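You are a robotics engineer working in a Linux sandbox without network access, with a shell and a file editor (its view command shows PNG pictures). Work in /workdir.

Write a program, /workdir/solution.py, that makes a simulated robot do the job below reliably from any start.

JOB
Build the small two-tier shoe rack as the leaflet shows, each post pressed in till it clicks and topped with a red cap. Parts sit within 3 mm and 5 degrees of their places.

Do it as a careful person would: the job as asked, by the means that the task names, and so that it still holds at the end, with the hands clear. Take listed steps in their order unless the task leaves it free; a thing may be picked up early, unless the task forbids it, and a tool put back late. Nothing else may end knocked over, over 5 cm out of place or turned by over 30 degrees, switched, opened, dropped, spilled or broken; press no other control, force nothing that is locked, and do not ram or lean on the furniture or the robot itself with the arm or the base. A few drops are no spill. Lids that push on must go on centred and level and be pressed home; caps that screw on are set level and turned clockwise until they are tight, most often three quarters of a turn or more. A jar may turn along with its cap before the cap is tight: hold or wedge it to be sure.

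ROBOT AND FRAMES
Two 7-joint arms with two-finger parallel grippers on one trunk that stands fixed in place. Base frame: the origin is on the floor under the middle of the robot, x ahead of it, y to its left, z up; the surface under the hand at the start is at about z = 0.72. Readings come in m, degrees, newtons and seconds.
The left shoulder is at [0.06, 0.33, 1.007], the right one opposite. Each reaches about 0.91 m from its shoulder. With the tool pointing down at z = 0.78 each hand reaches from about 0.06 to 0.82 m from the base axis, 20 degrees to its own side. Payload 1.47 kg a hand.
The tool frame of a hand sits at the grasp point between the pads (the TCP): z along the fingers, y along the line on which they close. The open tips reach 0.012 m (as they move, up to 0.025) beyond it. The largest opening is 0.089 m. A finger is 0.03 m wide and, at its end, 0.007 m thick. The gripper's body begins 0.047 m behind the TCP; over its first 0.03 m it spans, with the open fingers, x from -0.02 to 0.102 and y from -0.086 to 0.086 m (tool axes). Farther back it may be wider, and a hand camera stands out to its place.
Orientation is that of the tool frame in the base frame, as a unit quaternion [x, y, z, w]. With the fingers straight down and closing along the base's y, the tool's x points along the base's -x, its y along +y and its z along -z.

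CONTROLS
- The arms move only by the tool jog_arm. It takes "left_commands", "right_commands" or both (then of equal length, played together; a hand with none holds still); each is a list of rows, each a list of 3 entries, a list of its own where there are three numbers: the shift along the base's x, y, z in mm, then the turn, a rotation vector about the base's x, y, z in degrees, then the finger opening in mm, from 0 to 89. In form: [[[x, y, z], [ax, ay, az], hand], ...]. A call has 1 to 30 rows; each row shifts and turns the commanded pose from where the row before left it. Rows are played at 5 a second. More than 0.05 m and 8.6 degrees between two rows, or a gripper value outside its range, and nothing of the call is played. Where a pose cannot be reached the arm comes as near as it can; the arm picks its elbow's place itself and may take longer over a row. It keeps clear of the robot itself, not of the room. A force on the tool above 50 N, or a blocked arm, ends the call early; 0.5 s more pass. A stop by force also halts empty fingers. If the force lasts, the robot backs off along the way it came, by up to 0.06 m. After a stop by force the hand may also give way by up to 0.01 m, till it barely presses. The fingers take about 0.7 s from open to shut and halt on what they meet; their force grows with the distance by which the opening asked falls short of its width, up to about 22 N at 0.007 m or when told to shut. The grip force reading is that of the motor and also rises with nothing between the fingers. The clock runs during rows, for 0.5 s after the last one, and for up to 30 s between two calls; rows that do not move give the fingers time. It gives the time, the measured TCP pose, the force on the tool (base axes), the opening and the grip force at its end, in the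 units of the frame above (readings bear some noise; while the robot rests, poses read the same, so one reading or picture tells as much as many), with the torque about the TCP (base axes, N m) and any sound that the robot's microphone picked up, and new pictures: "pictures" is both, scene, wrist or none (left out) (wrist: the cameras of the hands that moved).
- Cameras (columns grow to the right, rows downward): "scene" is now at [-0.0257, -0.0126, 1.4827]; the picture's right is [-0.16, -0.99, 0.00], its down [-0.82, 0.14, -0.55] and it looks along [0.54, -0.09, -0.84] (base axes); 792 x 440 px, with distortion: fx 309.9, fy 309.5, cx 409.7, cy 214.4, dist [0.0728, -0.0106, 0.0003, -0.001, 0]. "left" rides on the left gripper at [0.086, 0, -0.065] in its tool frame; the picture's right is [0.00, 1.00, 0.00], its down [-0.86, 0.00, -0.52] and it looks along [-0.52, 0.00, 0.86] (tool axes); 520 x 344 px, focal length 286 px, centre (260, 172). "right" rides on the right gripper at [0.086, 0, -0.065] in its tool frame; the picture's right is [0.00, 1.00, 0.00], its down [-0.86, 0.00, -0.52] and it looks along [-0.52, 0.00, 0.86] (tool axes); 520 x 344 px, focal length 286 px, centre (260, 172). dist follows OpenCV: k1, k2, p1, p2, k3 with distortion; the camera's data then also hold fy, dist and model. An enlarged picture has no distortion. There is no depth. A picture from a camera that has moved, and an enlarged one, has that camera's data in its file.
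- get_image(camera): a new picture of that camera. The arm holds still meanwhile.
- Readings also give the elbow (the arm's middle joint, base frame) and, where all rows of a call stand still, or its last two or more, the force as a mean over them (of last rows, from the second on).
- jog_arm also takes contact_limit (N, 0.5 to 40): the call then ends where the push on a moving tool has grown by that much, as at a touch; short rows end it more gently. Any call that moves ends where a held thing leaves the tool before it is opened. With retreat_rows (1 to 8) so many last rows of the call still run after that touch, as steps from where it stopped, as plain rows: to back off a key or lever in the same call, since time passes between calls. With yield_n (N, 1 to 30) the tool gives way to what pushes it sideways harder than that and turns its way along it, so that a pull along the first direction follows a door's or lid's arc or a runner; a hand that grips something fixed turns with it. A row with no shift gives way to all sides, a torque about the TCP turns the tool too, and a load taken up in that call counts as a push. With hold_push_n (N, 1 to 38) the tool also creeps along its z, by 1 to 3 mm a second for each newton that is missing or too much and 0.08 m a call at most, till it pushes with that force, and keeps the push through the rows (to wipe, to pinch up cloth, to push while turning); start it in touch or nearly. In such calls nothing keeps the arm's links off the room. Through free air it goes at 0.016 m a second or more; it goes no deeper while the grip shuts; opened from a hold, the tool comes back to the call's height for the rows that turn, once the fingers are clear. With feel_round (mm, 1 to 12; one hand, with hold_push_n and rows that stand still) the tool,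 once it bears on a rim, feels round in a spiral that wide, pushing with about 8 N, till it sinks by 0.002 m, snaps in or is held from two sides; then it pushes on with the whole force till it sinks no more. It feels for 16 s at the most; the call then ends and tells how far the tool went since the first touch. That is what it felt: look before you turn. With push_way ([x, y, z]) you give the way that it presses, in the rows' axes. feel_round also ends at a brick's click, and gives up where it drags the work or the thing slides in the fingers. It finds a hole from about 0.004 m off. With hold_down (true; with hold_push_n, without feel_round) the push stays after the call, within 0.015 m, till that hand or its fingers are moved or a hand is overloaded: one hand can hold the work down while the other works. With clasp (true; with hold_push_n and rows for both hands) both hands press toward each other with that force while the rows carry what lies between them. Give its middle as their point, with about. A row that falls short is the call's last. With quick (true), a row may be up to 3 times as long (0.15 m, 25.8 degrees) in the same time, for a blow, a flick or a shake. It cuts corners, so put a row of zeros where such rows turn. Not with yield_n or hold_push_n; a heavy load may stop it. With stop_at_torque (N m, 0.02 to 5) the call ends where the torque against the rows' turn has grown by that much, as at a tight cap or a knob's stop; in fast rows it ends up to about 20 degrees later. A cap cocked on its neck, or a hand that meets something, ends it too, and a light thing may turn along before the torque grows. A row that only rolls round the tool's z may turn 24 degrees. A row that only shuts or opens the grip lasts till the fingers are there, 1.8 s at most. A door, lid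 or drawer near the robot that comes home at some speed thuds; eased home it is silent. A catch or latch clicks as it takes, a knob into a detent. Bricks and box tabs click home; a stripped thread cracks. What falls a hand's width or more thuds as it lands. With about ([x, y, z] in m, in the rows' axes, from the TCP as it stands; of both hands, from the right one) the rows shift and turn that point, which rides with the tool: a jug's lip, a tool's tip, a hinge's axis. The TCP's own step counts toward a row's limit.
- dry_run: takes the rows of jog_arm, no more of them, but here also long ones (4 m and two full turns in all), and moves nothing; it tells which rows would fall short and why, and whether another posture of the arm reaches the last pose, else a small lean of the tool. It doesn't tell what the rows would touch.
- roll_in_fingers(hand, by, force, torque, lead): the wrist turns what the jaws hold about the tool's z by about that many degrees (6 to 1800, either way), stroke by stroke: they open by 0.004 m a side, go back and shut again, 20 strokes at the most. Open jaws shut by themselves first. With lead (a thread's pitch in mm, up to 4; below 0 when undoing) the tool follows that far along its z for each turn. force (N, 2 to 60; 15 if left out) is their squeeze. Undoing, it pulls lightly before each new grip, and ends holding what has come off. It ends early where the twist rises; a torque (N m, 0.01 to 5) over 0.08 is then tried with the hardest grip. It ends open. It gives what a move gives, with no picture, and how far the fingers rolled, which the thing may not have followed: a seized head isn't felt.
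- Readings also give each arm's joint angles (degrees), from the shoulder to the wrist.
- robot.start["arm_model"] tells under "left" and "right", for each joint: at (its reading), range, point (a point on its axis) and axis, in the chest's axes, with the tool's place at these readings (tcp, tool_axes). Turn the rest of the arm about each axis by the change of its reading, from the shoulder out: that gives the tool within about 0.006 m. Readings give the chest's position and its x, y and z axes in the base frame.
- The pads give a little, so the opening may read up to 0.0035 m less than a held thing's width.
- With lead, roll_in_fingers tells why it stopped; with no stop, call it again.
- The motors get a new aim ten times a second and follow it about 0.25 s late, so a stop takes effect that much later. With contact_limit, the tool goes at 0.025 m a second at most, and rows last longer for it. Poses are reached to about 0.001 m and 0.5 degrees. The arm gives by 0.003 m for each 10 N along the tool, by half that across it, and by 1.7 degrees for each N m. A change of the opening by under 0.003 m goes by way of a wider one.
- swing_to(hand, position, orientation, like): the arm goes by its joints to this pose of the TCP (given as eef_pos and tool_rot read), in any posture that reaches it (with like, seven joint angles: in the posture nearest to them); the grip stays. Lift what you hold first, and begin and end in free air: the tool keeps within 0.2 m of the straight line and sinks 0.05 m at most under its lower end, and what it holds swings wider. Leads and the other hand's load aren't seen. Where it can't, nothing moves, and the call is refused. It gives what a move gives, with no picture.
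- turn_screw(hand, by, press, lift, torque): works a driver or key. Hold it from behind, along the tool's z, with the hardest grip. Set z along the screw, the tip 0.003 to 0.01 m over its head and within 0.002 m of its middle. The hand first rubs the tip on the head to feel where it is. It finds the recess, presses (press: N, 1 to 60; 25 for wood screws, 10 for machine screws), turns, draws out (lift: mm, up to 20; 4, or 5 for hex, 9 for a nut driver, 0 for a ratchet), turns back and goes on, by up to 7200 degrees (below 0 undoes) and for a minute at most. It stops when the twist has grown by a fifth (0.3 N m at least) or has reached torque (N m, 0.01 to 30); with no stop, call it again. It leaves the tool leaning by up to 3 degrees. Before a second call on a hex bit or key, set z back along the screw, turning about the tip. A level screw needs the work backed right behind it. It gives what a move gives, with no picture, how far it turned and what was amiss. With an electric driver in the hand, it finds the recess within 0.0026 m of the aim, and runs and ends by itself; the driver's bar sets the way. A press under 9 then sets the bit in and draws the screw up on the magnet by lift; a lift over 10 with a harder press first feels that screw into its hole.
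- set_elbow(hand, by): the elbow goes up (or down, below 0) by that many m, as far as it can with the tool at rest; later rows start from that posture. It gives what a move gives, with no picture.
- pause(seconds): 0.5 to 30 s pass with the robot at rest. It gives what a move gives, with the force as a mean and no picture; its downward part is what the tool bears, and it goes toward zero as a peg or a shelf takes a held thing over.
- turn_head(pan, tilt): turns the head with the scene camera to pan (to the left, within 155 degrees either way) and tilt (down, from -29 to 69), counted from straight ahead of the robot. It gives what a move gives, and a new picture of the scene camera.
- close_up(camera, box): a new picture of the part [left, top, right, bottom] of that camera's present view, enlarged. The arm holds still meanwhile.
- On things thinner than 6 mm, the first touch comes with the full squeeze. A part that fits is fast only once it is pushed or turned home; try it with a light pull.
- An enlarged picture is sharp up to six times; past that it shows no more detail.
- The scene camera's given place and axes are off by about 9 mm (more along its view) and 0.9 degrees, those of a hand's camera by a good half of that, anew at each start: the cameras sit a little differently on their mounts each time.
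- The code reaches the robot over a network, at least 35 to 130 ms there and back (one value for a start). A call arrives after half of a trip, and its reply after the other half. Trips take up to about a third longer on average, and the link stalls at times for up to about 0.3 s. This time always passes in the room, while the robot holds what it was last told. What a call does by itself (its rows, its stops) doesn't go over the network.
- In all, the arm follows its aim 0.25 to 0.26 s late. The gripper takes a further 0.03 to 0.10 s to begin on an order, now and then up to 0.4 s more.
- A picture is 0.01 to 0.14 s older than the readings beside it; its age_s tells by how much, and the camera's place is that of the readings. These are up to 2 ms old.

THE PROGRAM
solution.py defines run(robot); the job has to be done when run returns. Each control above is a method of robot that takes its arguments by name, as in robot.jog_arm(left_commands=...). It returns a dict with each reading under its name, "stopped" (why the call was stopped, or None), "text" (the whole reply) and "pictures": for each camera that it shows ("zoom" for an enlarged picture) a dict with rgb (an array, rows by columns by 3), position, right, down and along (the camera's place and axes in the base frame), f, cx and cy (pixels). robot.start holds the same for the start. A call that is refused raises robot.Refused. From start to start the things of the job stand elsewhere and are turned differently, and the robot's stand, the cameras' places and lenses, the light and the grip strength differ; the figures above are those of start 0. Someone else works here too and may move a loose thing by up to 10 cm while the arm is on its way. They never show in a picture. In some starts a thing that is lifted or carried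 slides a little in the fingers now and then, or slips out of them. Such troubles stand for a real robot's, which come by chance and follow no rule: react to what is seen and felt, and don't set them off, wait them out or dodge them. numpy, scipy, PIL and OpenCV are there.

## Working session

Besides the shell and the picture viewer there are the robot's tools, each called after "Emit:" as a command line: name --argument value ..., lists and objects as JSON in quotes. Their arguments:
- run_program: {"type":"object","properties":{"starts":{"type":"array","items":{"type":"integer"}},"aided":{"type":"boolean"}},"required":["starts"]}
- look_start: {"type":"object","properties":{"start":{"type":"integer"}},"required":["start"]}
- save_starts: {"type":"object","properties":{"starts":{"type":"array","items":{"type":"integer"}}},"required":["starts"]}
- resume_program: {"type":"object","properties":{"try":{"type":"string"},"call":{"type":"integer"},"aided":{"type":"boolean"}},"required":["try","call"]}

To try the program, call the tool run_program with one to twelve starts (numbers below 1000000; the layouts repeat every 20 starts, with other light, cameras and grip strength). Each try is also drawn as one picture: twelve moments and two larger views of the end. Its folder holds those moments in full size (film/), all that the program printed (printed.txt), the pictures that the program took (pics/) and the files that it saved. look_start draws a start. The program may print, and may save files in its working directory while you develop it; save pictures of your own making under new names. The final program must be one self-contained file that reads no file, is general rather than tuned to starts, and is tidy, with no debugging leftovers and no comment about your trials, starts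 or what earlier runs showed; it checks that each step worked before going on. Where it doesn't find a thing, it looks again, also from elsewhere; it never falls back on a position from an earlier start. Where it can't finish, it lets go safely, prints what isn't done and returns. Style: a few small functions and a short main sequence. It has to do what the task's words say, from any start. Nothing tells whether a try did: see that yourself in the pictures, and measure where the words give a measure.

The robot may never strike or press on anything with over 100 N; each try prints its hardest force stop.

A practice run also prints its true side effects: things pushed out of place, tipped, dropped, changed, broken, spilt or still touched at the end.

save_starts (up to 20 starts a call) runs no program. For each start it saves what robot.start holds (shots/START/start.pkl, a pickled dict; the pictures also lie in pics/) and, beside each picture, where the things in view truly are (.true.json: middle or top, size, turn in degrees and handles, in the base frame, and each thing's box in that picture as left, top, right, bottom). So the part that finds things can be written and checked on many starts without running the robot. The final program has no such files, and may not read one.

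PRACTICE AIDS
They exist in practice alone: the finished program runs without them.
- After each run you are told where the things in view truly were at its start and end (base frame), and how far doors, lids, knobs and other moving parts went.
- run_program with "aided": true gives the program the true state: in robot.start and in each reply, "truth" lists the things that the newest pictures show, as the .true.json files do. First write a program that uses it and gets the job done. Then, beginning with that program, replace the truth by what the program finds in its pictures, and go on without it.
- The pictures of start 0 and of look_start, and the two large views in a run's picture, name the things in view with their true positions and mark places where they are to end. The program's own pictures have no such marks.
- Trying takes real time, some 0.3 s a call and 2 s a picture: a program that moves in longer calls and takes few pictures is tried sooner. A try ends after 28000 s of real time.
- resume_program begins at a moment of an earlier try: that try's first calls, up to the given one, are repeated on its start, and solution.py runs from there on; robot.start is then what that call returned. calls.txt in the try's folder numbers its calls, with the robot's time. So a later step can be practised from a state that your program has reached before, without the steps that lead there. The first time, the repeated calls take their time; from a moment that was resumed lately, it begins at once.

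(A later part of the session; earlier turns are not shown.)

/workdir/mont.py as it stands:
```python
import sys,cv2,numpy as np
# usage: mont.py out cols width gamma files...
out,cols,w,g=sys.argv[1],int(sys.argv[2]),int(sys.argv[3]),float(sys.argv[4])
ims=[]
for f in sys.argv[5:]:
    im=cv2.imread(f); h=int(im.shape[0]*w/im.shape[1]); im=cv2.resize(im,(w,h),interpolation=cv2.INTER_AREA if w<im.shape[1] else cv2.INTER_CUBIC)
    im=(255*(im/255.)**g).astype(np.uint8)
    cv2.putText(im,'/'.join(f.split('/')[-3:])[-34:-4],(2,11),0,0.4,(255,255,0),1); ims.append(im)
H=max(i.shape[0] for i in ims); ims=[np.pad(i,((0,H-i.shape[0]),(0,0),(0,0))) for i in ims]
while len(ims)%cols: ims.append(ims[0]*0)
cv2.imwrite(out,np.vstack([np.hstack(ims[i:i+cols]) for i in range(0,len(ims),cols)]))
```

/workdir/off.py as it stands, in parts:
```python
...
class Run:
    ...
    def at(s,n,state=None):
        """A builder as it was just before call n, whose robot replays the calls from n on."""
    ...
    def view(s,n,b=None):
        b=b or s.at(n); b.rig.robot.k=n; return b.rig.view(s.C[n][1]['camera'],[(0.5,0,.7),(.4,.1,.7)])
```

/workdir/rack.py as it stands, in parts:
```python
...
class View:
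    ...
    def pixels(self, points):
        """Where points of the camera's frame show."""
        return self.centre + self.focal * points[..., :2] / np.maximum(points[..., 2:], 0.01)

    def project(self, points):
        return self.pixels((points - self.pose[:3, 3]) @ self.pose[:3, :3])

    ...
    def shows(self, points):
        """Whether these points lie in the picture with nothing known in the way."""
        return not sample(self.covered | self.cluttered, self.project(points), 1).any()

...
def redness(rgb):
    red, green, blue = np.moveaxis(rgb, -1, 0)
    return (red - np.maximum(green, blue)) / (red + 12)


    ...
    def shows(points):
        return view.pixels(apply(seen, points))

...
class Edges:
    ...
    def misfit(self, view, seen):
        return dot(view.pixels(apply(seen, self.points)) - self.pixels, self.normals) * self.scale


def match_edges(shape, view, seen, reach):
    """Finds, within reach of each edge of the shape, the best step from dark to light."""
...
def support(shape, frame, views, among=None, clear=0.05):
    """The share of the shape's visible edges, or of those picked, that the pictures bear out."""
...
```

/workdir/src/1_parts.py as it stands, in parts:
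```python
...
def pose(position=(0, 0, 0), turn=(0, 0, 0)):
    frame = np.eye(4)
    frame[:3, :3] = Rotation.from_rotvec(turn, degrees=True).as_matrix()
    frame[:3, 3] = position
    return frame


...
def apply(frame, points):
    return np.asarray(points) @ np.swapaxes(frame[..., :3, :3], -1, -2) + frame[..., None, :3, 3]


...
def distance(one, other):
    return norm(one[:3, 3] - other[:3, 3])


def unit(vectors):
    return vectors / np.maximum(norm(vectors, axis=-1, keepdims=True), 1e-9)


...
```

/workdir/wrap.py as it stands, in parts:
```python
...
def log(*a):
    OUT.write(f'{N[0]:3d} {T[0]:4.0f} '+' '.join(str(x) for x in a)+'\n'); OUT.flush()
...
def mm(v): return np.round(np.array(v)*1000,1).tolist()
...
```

```bash
cd /workdir && echo == 1; grep -v "survey scene missing" runs/010_start1/log.txt | sed 's/ J\[.*//; s/the \(right\|left\) tool went since the first touch//' | cut -c1-150 | sed -n '16,52p'; echo == 5; grep -v "survey [a-z]* missing" runs/010_start5/log.txt | sed 's/ J\[.*//; s/the \(right\|left\) tool went since the first touch//' | cut -c1-150 | sed -n '4,100p'
```

```text
== 1
126  198   set True [0.6, 0.3, 0.2] F[-0.4, -0.7, 9.1] conf 0.88 err[0.2, 0.0, -0.8] rack [-0.1, -0.6]
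128  201 PICK post 3 right 0.57 [481, -225, 813] el90 yaw195 tilt-0  look 0.96 err[0.7, 0.2, 0.3]
139  213   picked last 0.96 0.0148
142  215   held 0.97 0.89 slid [0.3, 0.1, 0.6] 0.1 err[0.9, 0.1, -0.4] yaw181 tilt0
156  232   set True [0.9, 0.4, -0.0] F[-2.8, -1.3, 10.6] conf 0.68 err[-0.1, -0.0, -0.7] rack [-0.4, -0.2]
163  246 PICK rail 0 left 1.50 [396, -93, 742] az-9.1 el0 yaw351 tilt-0  look 0.90 err[0.2, 0.5, -0.2] y81
174  261   picked last 0.98 0.0259
177  267   held 0.97 0.92 slid [0.6, -0.3, 1.0] -0.4 err[-0.1, 0.1, 0.4] y-90 t1 yaw180 tilt-0
183  274     touch 942.7 3.5
184  290   ! jog_arm : [-0.0031, 0.0103, -0.0005]
191  298   cal 0.11 [469.7, 121.6, 731.0] [470, 122, 731] az0.0 el-0 err[4.7, -8.4, -0.0] 
191  298   set True [-2.4, 11.1, -0.4] F[-5.2, -4.4, 7.1] conf 0.18 err[3.7, -9.6, 0.1] y-90 rack [-0.3, 1.1]
194  302   cal 0.14 [468.9, 123.5, 731.0] [469, 123, 731] az-0.2 el-0 err[3.9, -6.5, -0.0] 
194  302   set  conf 0.10 err[3.4, -7.7, 0.1] y-90 rack [-1.1, 3.0]
198  310   cal 0.13 [465.8, 125.6, 731.0] [466, 126, 731] az-0.3 el-0 err[0.8, -4.4, -0.0] 
198  310   set  conf 0.28 err[0.7, -5.5, 0.1] y-90 rack [-4.2, 5.1]
198  310 SETBACK a rail does not sit in its place
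201  316 survey scene +rail[425,147]-91 missing [0, 0, 0, 0]
202  316 survey scene +rod[396,144] -rod[441,340] missing [0, 0, 0, 0]
204  327 SETBACK a rail is not where it was
204  327    rail 0 left 3.30 [425, 147, 742] az-91.1 el1 yaw269 tilt-0  look 0.31 err[-41.1, -124.0, -152.2] y-90
210  337 survey right missing [0, 1, 0, 0]
212  339 survey right missing [0, 1, 0, 0]
214  341 survey right missing [0, 1, 0, 0]
216  344 survey right missing [0, 1, 0, 0]
219  353 survey left missing [0, 1, 0, 0]
221  356 survey left +rail[411,348]180 missing [0, 0, 0, 0]
223  360 SETBACK a rail is not where it was
223  360    rail 0 left 1.09 [411, 348, 748] az179.7 el-0 yaw180 tilt-0  look 0.35 err[-54.8, 76.9, -145.9] y-90
228  364 survey scene +rail[519,343]1 missing [0, 0, 0, 0]
231  376 PICK rail 0 left 1.13 [460, -155, 742] az0.2 el-0 yaw0 tilt-0  look 0.99 err[-0.0, 0.1, -0.1] y90
242  391   picked last 0.90 0.0258
245  397   held 0.62 0.75 slid [-1.7, -1.0, -3.6] -0.9 err[-1.7, 1.1, 3.2] y-90 yaw180 tilt-1
251  404     touch 945.5 3.5
252  408   ! jog_arm : [-0.0029, -0.0025, -0.014] | stopped in row 6 (left hand): it sank and bears again, or is held from two sides; the commanded po
256  411   held 0.80 0.77 slid [0.3, -0.4, 0.2] -0.1 err[-0.8, 1.4, 4.1] y-90 yaw180 tilt0
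262  417     touch 945.4 3.5
== 5
 40   81 PICK post 0 left 1.85 [390, -325, 813] el90 yaw120 tilt12  look 0.97 err[-0.3, -0.2, -0.0]
 51   98   picked last 0.98 0.0147
 54  102   held 0.81 0.93 slid [-0.0, -0.7, -0.0] -0.1 err[-0.2, -0.5, -0.9] yaw165 tilt12
 68  118   set True [1.2, 0.4, -0.1] F[-3.5, 1.0, 9.1] conf 0.90 err[0.1, -0.4, -0.9] rack [0.1, -0.7]
 72  128 PICK post 1 right 1.00 [460, -325, 813] el90 yaw180 tilt-0  look 0.98 err[-0.2, -0.0, 0.1]
 83  141   picked last 0.97 0.0147
 86  144   held 0.79 0.94 slid [-1.2, -0.0, 0.1] -0.1 err[-0.4, -0.3, -0.9] yaw210 tilt-0
 97  159     short right [-0.2, -0.3, -4.8] 0.2
100  160   set True [-0.5, 0.1, -0.2] F[-2.2, -2.2, 9.6] conf 0.86 err[0.4, 0.6, -0.9] rack [0.5, 0.1]
102  165 PICK post 2 right 0.62 [600, -325, 813] el90 yaw180 tilt-0  look 0.97 err[0.2, 0.3, 0.0]
113  179   picked last 1.00 0.0147
116  181   held 0.96 0.94 slid [-0.2, 0.0, -0.0] 0.2 err[0.5, -0.2, -0.6] yaw240 tilt-0
130  198   set True [0.4, -0.4, -0.0] F[-2.6, -3.7, 9.8] conf 0.91 err[0.5, 1.4, -1.1] rack [0.8, 1.0]
132  200 PICK post 3 right 0.58 [530, -325, 813] el90 yaw180 tilt-0  look 0.94 err[0.3, 0.1, 0.0]
143  213   picked last 0.98 0.0148
144  215     short right [0.6, -3.9, 2.2] 0.5
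146  215   held 0.18 0.85 slid [-0.4, -0.4, 0.2] 0.1 err[0.1, 0.6, -0.5] t1 yaw165 tilt0
160  231   set True [-0.4, 0.1, -0.2] F[-2.4, -3.7, 8.3] conf 0.78 err[0.2, 0.2, -0.9] rack [0.8, 0.6]
166  240 PICK rail 0 right 1.30 [510, -189, 742] az179.9 el-0 yaw180 tilt-0  look 0.92 err[-0.4, 0.8, -0.4] y-90
173  248 SETBACK a rail has moved
176  252 survey scene +rail[440,-181]180 -rail[503,-182]180 missing [0, 0, 0, 0]
179  258 PICK rail 0 right 2.41 [675, -255, 742] az-10.6 el-4 yaw169 tilt-12  look 0.86 err[-0.2, 0.3, 0.6] y79 t5
190  274   picked last 0.95 0.0259
194  283   held 0.97 0.93 slid [-0.4, 0.8, 3.7] -3.5 err[1.7, 0.9, -0.5] y-90 t3 yaw360 tilt-8
200  290     touch 948.4 3.5
201  310   ! jog_arm : [-0.0013, 0.0, -0.0001]
205  315     short right [-3.4, 2.8, -2.5] 0.4
208  317   cal 0.64 [517.2, 21.0, 730.7] [517, 21, 731] az-2.0 el-0 err[3.2, 1.0, -0.3] 
208  317   set True [-1.4, 0.2, -0.3] F[2.5, -4.5, 5.5] conf 0.80 err[3.1, -0.2, -0.2] y-92 rack [-2.6, 0.5]
210  323 PICK rail 1 right 1.72 [440, -182, 742] az179.9 el-0 yaw180 tilt-12  look 0.90 err[-0.2, 0.5, -0.4] y-90
221  337   ! jog_arm heard: thud
221  337 SETBACK a rail is not in the fingers
222  338   ! jog_arm stopped in row 2 (right hand): the held thing left the tool; the commanded pose is now the measured one
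222  338     short right [203.7, 418.9, -73.5] 58.0
225  340 survey scene +rail[443,-179]179 missing [0, 0, 0, 0]
228  346 PICK rail 1 right 1.94 [439, -179, 742] az179.4 el-0 yaw359 tilt12  look 0.99 err[-0.7, -0.1, -0.4] y-90
239  366   picked last 0.98 0.0261
242  371   held 0.91 0.85 slid [-2.7, -0.6, 4.0] -7.1 err[-1.6, 0.1, 1.7] y88 t5 yaw178 tilt13
248  378     touch 951.9 3.5
249  386   ! jog_arm : [-0.0032, -0.0044, -0.0051] | stopped in row 6 (right hand): it sank and bears again, or is held from two sides; the commanded 
253  388   held 0.92 0.93 slid [-0.9, 0.3, 0.4] -4.5 err[-2.4, 0.6, 2.0] y89 t2 yaw179 tilt19
259  394     touch 951.5 3.5
260  411   ! jog_arm : [0.002, -0.0005, -0.0003]
261  413     short right [-1.0, -0.8, -4.3] 0.8
264  413   held 0.92 0.96 slid [1.9, -0.1, 1.4] -1.6 err[-0.4, 0.8, 2.2] y89 t1 yaw179 tilt24
270  420     touch 950.2 3.5
271  426   ! jog_arm : [-0.0025, 0.0013, -0.0355] | stopped in row 6 (right hand): it sank and bears again, or is held from two sides; the commanded p
273  429   pressed False [-2.9, 0.6, 2.7] F[-5.9, -3.9, 11.7]
274  431     short right [-0.8, 0.2, -7.4] 0.3
277  432   held 0.94 0.99 slid [0.9, -0.2, 1.6] -1.5 err[0.7, -0.0, 1.3] y89 t1 yaw179 tilt26
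283  438     touch 949.3 3.5
284  443   ! jog_arm : [-0.0015, 0.0002, -0.0342] | stopped in row 6 (right hand): it sank and bears again, or is held from two sides; the commanded p
291  450   set True [-2.1, 0.7, 2.2] F[-1.9, -1.2, 6.6] conf 0.78 err[0.1, -0.3, -0.5] y89 rack [-2.9, -0.6]
297  459 PICK rod 0 left 0.77 [490, 287, 747] az-0.1 el0 yaw180 tilt-0  look 0.81 err[-0.5, -0.3, -0.4] y0
306  472   picked  0.0125
308  475   held 0.96 slid [0.3, -0.0, -0.5] 0.1 err[-0.1, 0.2, -0.4] y-91 yaw89 tilt-0
322  491   set True [-0.2, -0.4, 0.5] F[-1.1, 0.7, 4.5] conf 0.72 err[-0.6, 0.5, -0.1] y-91 rack [-3.3, -0.3]
324  496 PICK rod 1 left 1.15 [489, 336, 747] az-0.1 el-0 yaw180 tilt-0  look 0.79 err[-0.7, -0.5, -0.4] y0
334  510   picked  0.0122
336  513   held 0.95 slid [0.4, 0.0, -0.2] 0.1 err[0.4, 0.6, -0.7] y-91 yaw89 tilt1 roll-15
350  529   set True [0.7, 0.3, 0.0] F[1.4, -0.8, 4.7] conf 0.76 err[-0.7, -0.8, -1.0] y-91 rack [-3.5, -0.5]
352  534 PICK rod 2 left 1.20 [489, 386, 747] az-0.1 el0 yaw180 tilt-0  look 0.83 err[-0.6, -0.6, -0.3] y0
362  548   picked  0.012
364  552   held 1.00 slid [0.8, 0.0, 0.3] -0.0 err[0.1, -0.2, -1.3] y-91 yaw89 tilt-0 roll-15
375  566   set True [0.3, -0.8, -0.3] F[1.0, 0.4, 2.9] conf 0.78 err[0.4, 1.3, -1.1] y-91 rack [-3.4, -0.5]
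376  570     short left [1.7, -3.6, -0.3] 0.4
377  570 PICK rod 3 left 1.10 [489, 237, 747] az-0.1 el0 yaw180 tilt-0 roll10  look 0.83 err[-0.5, -0.4, -0.4] y0
387  585   picked  0.0128
389  588   held 1.00 slid [0.7, 0.0, -0.0] -0.1 err[0.3, 0.4, -1.0] y-91 yaw89 tilt-0
403  604   set True [-0.6, -0.4, -0.3] F[2.5, -1.2, 3.7] conf 0.80 err[-0.9, -0.2, -1.1] y-91 rack [-3.7, -1.0]
409  619 PICK cap 0 left 1.09 [331, 118, 731] el90 yaw60 tilt-0  look 1.00 err[-0.3, 0.1, -10.8]
420  635   picked last 0.76 0.0238
423  637   held 0.00 0.98 slid [-0.8, 1.1, -9.3] -2.1 err[-0.5, 0.8, -1.9] yaw134 tilt-0
429  645     touch 942.1 3.5
430  663   ! jog_arm : [-0.0008, 0.0002, -0.0005]
434  669     short left [0.9, 6.3, -2.4] 1.0
437  670   set True [-0.2, 0.2, -1.9] F[-4.6, -6.6, 10.7] conf 0.89 err[-0.5, -0.8, -0.8] rack [-5.5, -0.8]
439  677 PICK cap 1 left 1.03 [369, 20, 731] el90 yaw0 tilt-0  look 1.00 err[-0.1, 0.3, -10.8]
450  692   picked last 0.73 0.0236
453  698   held 1.00 0.95 slid [0.1, 0.3, -11.7] 0.9 err[-0.1, -0.2, -1.1] yaw193 tilt0
459  706     touch 937.5 3.5
460  720   ! jog_arm : [-0.0086, 0.0062, 0.0003]
464  725     short left [-4.2, 3.3, -5.6] 1.0
467  727   cal 0.14 [513.8, 23.1, 730.7] [514, 23, 731] az-1.4 el-0 err[8.8, -1.9, -0.3] 
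467  727   set True [-8.3, 5.7, -0.4] F[4.1, -8.5, 10.5] conf 0.04 err[6.4, -3.4, -0.7] rack [-6.0, 2.7]
468  731     short left [-3.3, -2.7, -0.5] 0.4
470  731   cal 0.40 [512.6, 24.5, 730.6] [513, 24, 731] az-2.4 el-0 err[7.6, -0.5, -0.4] 
470  731   set  conf 0.04 err[7.7, -0.5, -0.6] rack [-7.1, 4.1]
474  739   cal 0.39 [511.3, 24.9, 730.6] [511, 25, 731] az-2.4 el-0 err[6.3, -0.1, -0.4] 
474  739   set  conf 0.05 err[6.2, -0.0, -0.7] rack [-8.5, 4.5]
474  739 SETBACK a cap does not sit in its place
481  752 PICK cap 1 left 1.39 [336, 194, 731] el90 yaw210 tilt12  look 1.00 err[-0.4, -0.2, -11.0]
492  767   picked last 0.68 0.0234
495  770   held 0.50 0.75 slid [1.0, 0.2, -8.8] 0.2 err[-1.4, 0.5, -2.8] t1 yaw147 tilt12
501  775     touch 955.3 3.5
502  792   ! jog_arm : [-0.0015, 0.0049, -0.0003]
503  794     short left [-3.2, 3.6, -6.7] 1.1
```

```bash
cd /workdir && python3 mont.py m.jpg 3 520 1 runs/010_start9/dbg_{102,136}_look0.jpg runs/010_start5/dbg_208_cal{0,1}.jpg runs/010_start0/dbg_{403_look0,387_held0,387_held1,546_held1}.jpg runs/010_start5/dbg_242_held1.jpg; ls runs/010_start1/film | tail -4; grep -v "survey [a-z]* missing" runs/010_start5/log.txt | sed 's/ J\[.*//; s/the \(right\|left\) tool went since the first touch//' | cut -c1-130 | sed -n '101,135p'
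```

```text
08_852s.png
09_1002s.png
10_1232s.png
11_1405s.png
506  794   held 0.42 0.61 slid [-0.2, -0.1, -0.1] -0.0 err[-1.9, 0.6, -3.0] t3 yaw148 tilt11
512  800     touch 956.1 3.5
513  818   ! jog_arm : [-0.0022, 0.0012, -0.0011]
514  819     short left [-3.8, 3.1, -5.4] 1.3
517  820   held 0.42 0.67 slid [-0.2, 0.1, -0.1] 0.0 err[-2.0, 0.9, -2.6] t4 yaw162 tilt12
523  826     touch 955.5 3.5
524  843   ! jog_arm : [-0.0053, 0.0057, 0.0]
525  844     short left [-3.7, 2.9, -5.9] 1.0
528  845   held 0.25 0.69 slid [0.0, 0.2, -0.9] -0.0 err[-2.0, 0.2, -2.6] t8 yaw162 tilt12
534  851     touch 955.6 3.5
535  868   ! jog_arm : [-0.0022, 0.0055, -0.0001]
536  869     short left [-3.1, 2.5, -7.4] 1.0
536  869 SETBACK a cap would not go in
539  878     touch 760.8 3
543  888     short left [2.4, 3.3, 1.3] 0.3
549  894     short right [-3.6, -1.5, 1.0] 0.1
570  927 PICK cap 1 left 1.20 [356, -189, 730] el90 yaw75 tilt-0  look 1.00 err[-0.5, -0.2, -11.7]
581  944   picked last 0.71 0.0236
584  948   held 0.74 0.86 slid [4.0, 2.1, 29.2] 2.2 err[-2.4, 0.6, -3.6] yaw179 tilt-0
594  960   ! jog_arm heard: thud, thud, thud
595  962   ! jog_arm heard: thud
598  963   set True [1.9, -0.7, -19.7] F[-1.9, -0.4, 11.1] conf 0.86 err[-0.6, 0.5, -2.0] rack [-23.8, 17.6]
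600  969 PICK cap 2 left 2.44 [347, -112, 730] el90 yaw15 tilt-24  look 1.00 err[-0.4, 0.3, -11.8]
608  980 SETBACK a cap has moved
615  995 PICK cap 2 left 2.48 [347, -111, 730] el90 yaw15 tilt-24  look 1.00 err[-0.4, 0.8, -11.8]
622 1006 SETBACK a cap has moved
648 1044     short left [1.0, 3.8, -1.5] 0.4
652 1056 PICK cap 2 right 2.55 [347, -111, 730] el90 yaw15 tilt-24  look 1.00 err[-0.3, 1.2, -11.8]
663 1074   picked last 0.32 0.0237
667 1082   held 0.00 0.93 slid [-5.1, 0.4, -11.6] -6.9 err[-0.3, -0.2, 1.0] yaw103 tilt-24
674 1092     touch 938.6 6
679 1099     short right [-0.3, 1.2, -9.0] 0.6
682 1100   set True [1.4, -0.6, 0.9] F[-4.7, -2.9, 19.6] conf 0.93 err[-1.0, 0.7, -1.6] rack [-23.6, 18.2]
698 1128     short left [-2.1, -3.5, -0.8] 0.2
709 1138 SETBACK no cap was found that can be taken
```

View /workdir/m.jpg

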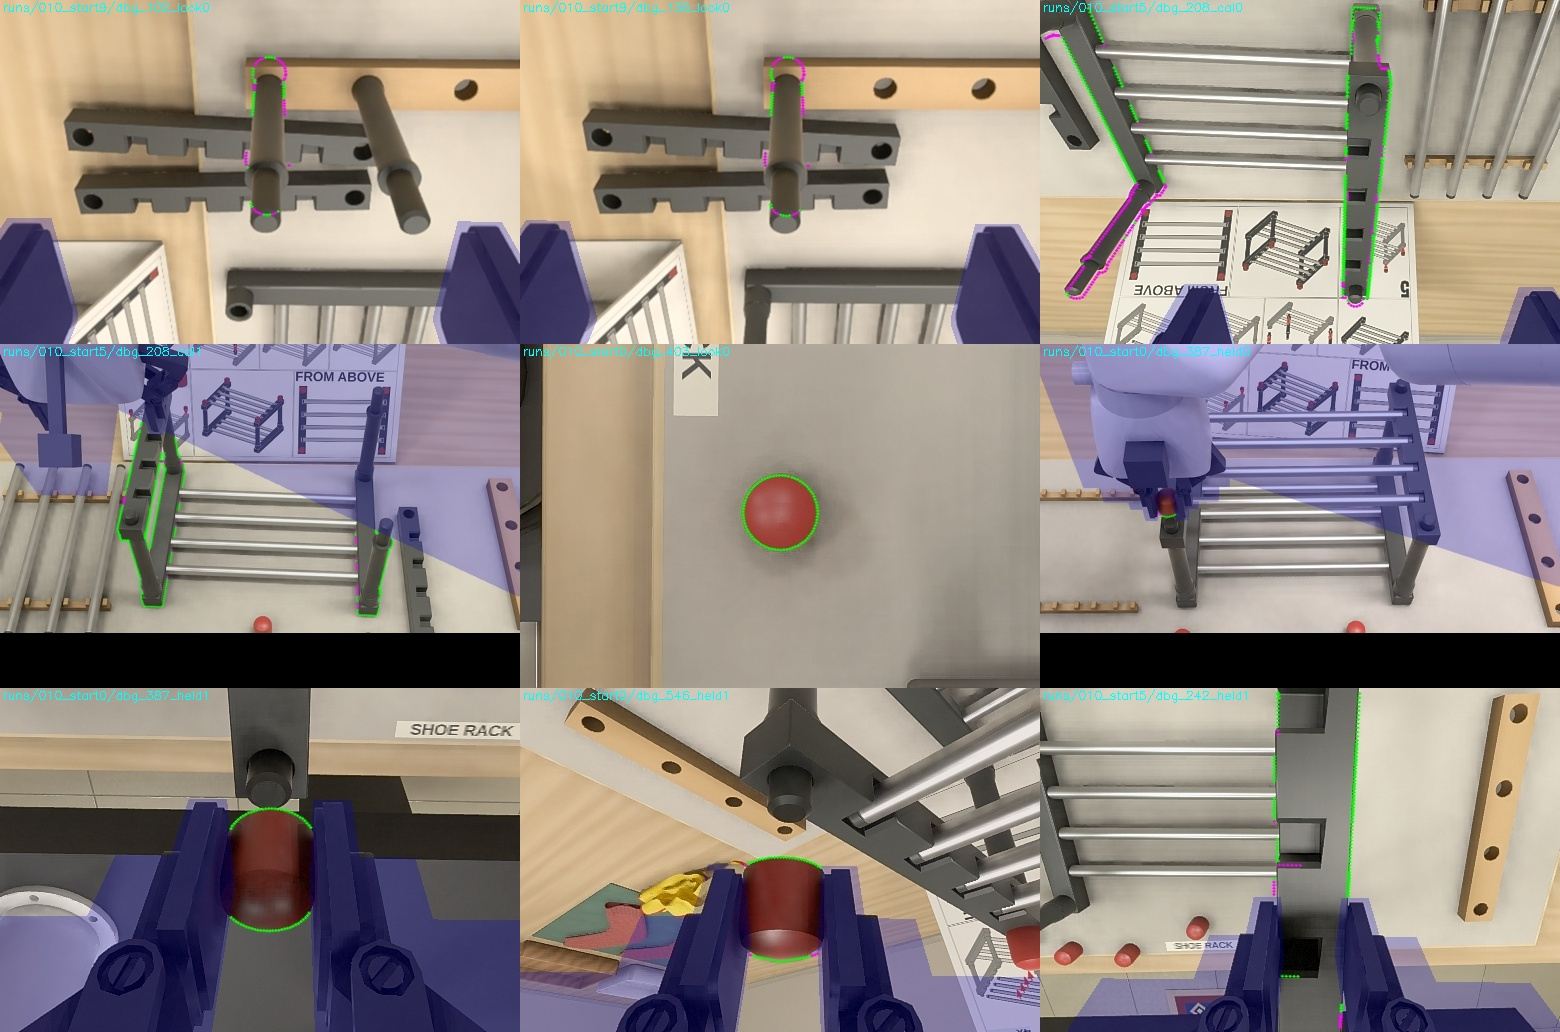

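```bash
cd /workdir && cat > t7.py <<'E'
from off import *
import re
for name in ('010_start0','010_start5'):
  R=Run(name); L=open(R.d+'/log.txt').read().split('\n')
  ns=[int(l.split()[0]) for l in L if 'PICK cap' in l][:4]
  held=[int(l.split()[0]) for i,l in enumerate(L) if ' held ' in l and int(l.split()[0])>ns[0]][:3]
  for n in ns+held:
    b=R.at(n,n+1); v=R.view(n,b); T=[t for t in R.C[n][2]['truth'] if 'cap' in t['name']]
    t=min(T,key=lambda t:norm(v.project(np.array([t['centre']]))-v.size/2)); F=pose(t['centre'])@UPRIGHT
    if n==ns[0] and name[-1]=='0': print(t)
    rgb=v.rgb.astype(np.float32); out=[]
    for nm,im in (('red',100-100*redness(rgb)),('lin',200-(rgb[...,0]-(rgb[...,1]+rgb[...,2])/2)),('green',rgb[...,1])):
        v.light['red']=cv2.GaussianBlur(im,(0,0),.8)
        f=fit(CAP.shape,F,[v],(.002,.002,1e-5,.01,.01,.01)) if n in ns else F
        seen=inv(v.pose)@f; e=match_edges(CAP.shape,v,seen,.003); m=e.misfit(v,seen); ok=e.strength>0
        if n in ns: out.append(f'{nm} {np.median(m[ok])*1000:.2f}')
        else: out.append(f'{nm} lo {np.median(m[ok&(e.points[:,0]<0)])*1000:.2f} top {np.median(m[ok&(e.points[:,0]>0)])*1000:.2f}')
    print(n,mm(t['centre'])[2],f'px {np.median(e.scale)*1000:.2f}',*out)
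E
python3 t7.py 2>&1 | grep -v -i "warn\|return\|ret ="
```

```text
{'name': 'red end cap', 'centre': [0.275, -0.033, 0.742], 'size': [0.024, 0.024, 0.023], 'yaw': -86.0, 'tilt': 0, 'foot_top_z': [0.731, 0.754]}
344 742.0 px 0.39 red 0.54 lin 0.77 green 0.39
373 742.0 px 0.33 red 0.08 lin 0.26 green 0.06
403 742.0 px 0.30 red 0.87 lin 0.84 green 0.66
418 742.0 px 0.38 red 0.10 lin 0.23 green 0.09
358 954.0 px 0.27 red lo -0.18 top 1.07 lin lo -0.20 top -1.36 green lo -0.30 top 0.84
Traceback (most recent call last):
  File "/workdir/t7.py", line 8, in <module>
    b=R.at(n,n+1); v=R.view(n,b); T=[t for t in R.C[n][2]['truth'] if 'cap' in t['name']]
                     ~~~~~~^^^^^
  File "/workdir/off.py", line 27, in view
KeyError: 'camera'
```

View /workdir/runs/010_start1/film.png

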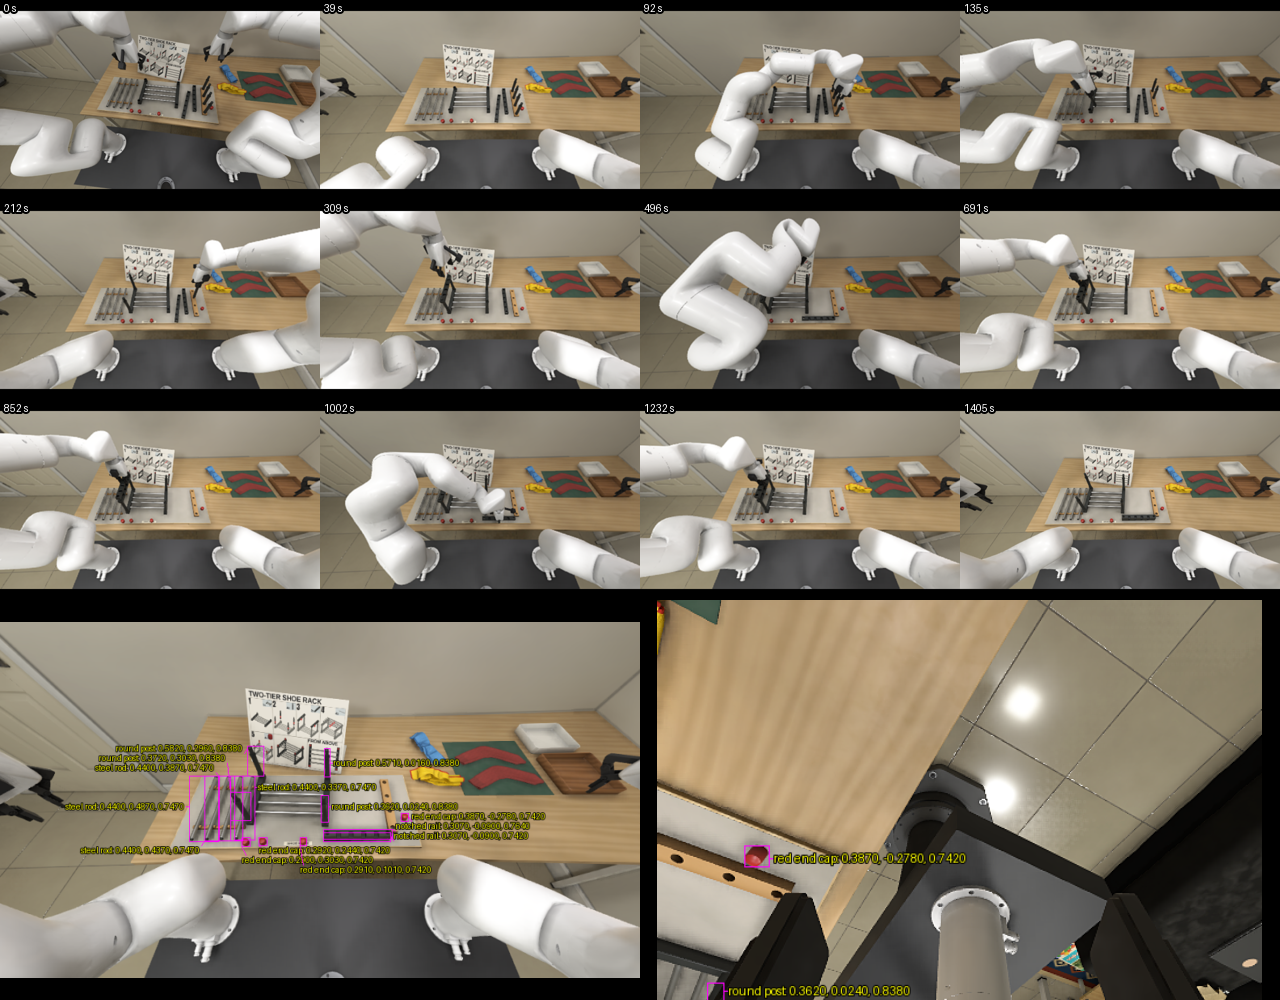

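```bash
cd /workdir && cat > t7.py <<'E'
from off import *
from scipy.optimize import least_squares
R=Run('010_start0')
ns=[n for n,c in enumerate(R.C) if c[0]=='close_up' and 445<n<544 and c[1]['camera']!='scene']
F=pose((.304,.107,.7426))@UPRIGHT; V=[]
for n in ns:
    b=R.at(n,n+1); v=R.view(n,b); v.n=n
    if v.shows(F[None,:3,3]) and support(CAP.shape,fit(CAP.shape,F,[v],(.002,.002,1e-5,.01,.01,.01)),[v])>.6: V.append(v)
print([(v.n,round(distance(v.pose,F),2),round(np.degrees(np.arccos(unit(v.pose[:3,3]-F[:3,3])[2])))) for v in V])
ims=[]
for v in V[:12]:
    f=fit(CAP.shape,F,[v],(.002,.002,1e-5,.01,.01,.01)); seen=inv(v.pose)@f; e=match_edges(CAP.shape,v,seen,.003); m=e.misfit(v,seen)*1000; x=e.points[:,0]; ok=e.strength>0
    print(v.n,mm(f[:2,3]),[round(float(np.median(m[ok&s])),2) if (ok&s).any() else None for s in (x<-.011,(x>-.011)&(x<.004),(x>.004)&(x<.008),x>.008)])
    c=v.project(F[None,:3,3])[0]; r=.022/e.scale[0]; k=130/r
    im=cv2.warpAffine(v.rgb[...,::-1].copy(),np.array([[k,0,130-k*c[0]],[0,k,130-k*c[1]]]),(260,260),flags=cv2.INTER_CUBIC)
    for p in v.pixels(apply(seen,e.points))[::2]: cv2.circle(im,tuple(np.round((p-c)*k+130).astype(int)),1,(0,255,0),-1)
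    ims.append(im)
while len(ims)%6: ims.append(ims[0]*0)
cv2.imwrite('m.jpg',np.vstack([np.hstack(ims[i:i+6]) for i in range(0,len(ims),6)]))
E
python3 t7.py 2>&1 | grep -v -i "warn\|return\|ret ="
```

```text
[(449, np.float64(0.33), 1), (456, np.float64(0.14), 56), (465, np.float64(0.33), 1), (474, np.float64(0.14), 58), (482, np.float64(0.33), 1), (490, np.float64(0.14), 56), (497, np.float64(0.34), 1), (507, np.float64(0.13), 57), (525, np.float64(0.14), 58), (532, np.float64(0.33), 16), (539, np.float64(0.13), 56)]
449 [303.7, 106.7] [None, None, 0.6, None]
456 [303.4, 106.7] [0.05, 0.27, 0.39, 0.32]
465 [303.9, 106.8] [None, None, 0.61, None]
474 [303.6, 107.0] [-0.0, 0.31, 0.56, 0.38]
482 [303.4, 106.7] [None, None, 0.56, None]
490 [303.4, 106.8] [0.06, 0.21, 0.39, 0.28]
497 [303.5, 106.5] [None, None, 0.56, None]
507 [303.3, 106.4] [-0.02, 0.24, 0.38, 0.34]
525 [303.6, 106.7] [0.06, 0.29, 0.58, 0.52]
532 [303.9, 106.6] [0.09, 0.21, 0.31, -0.0]
539 [303.8, 106.3] [0.04, 0.22, 0.43, 0.31]
```

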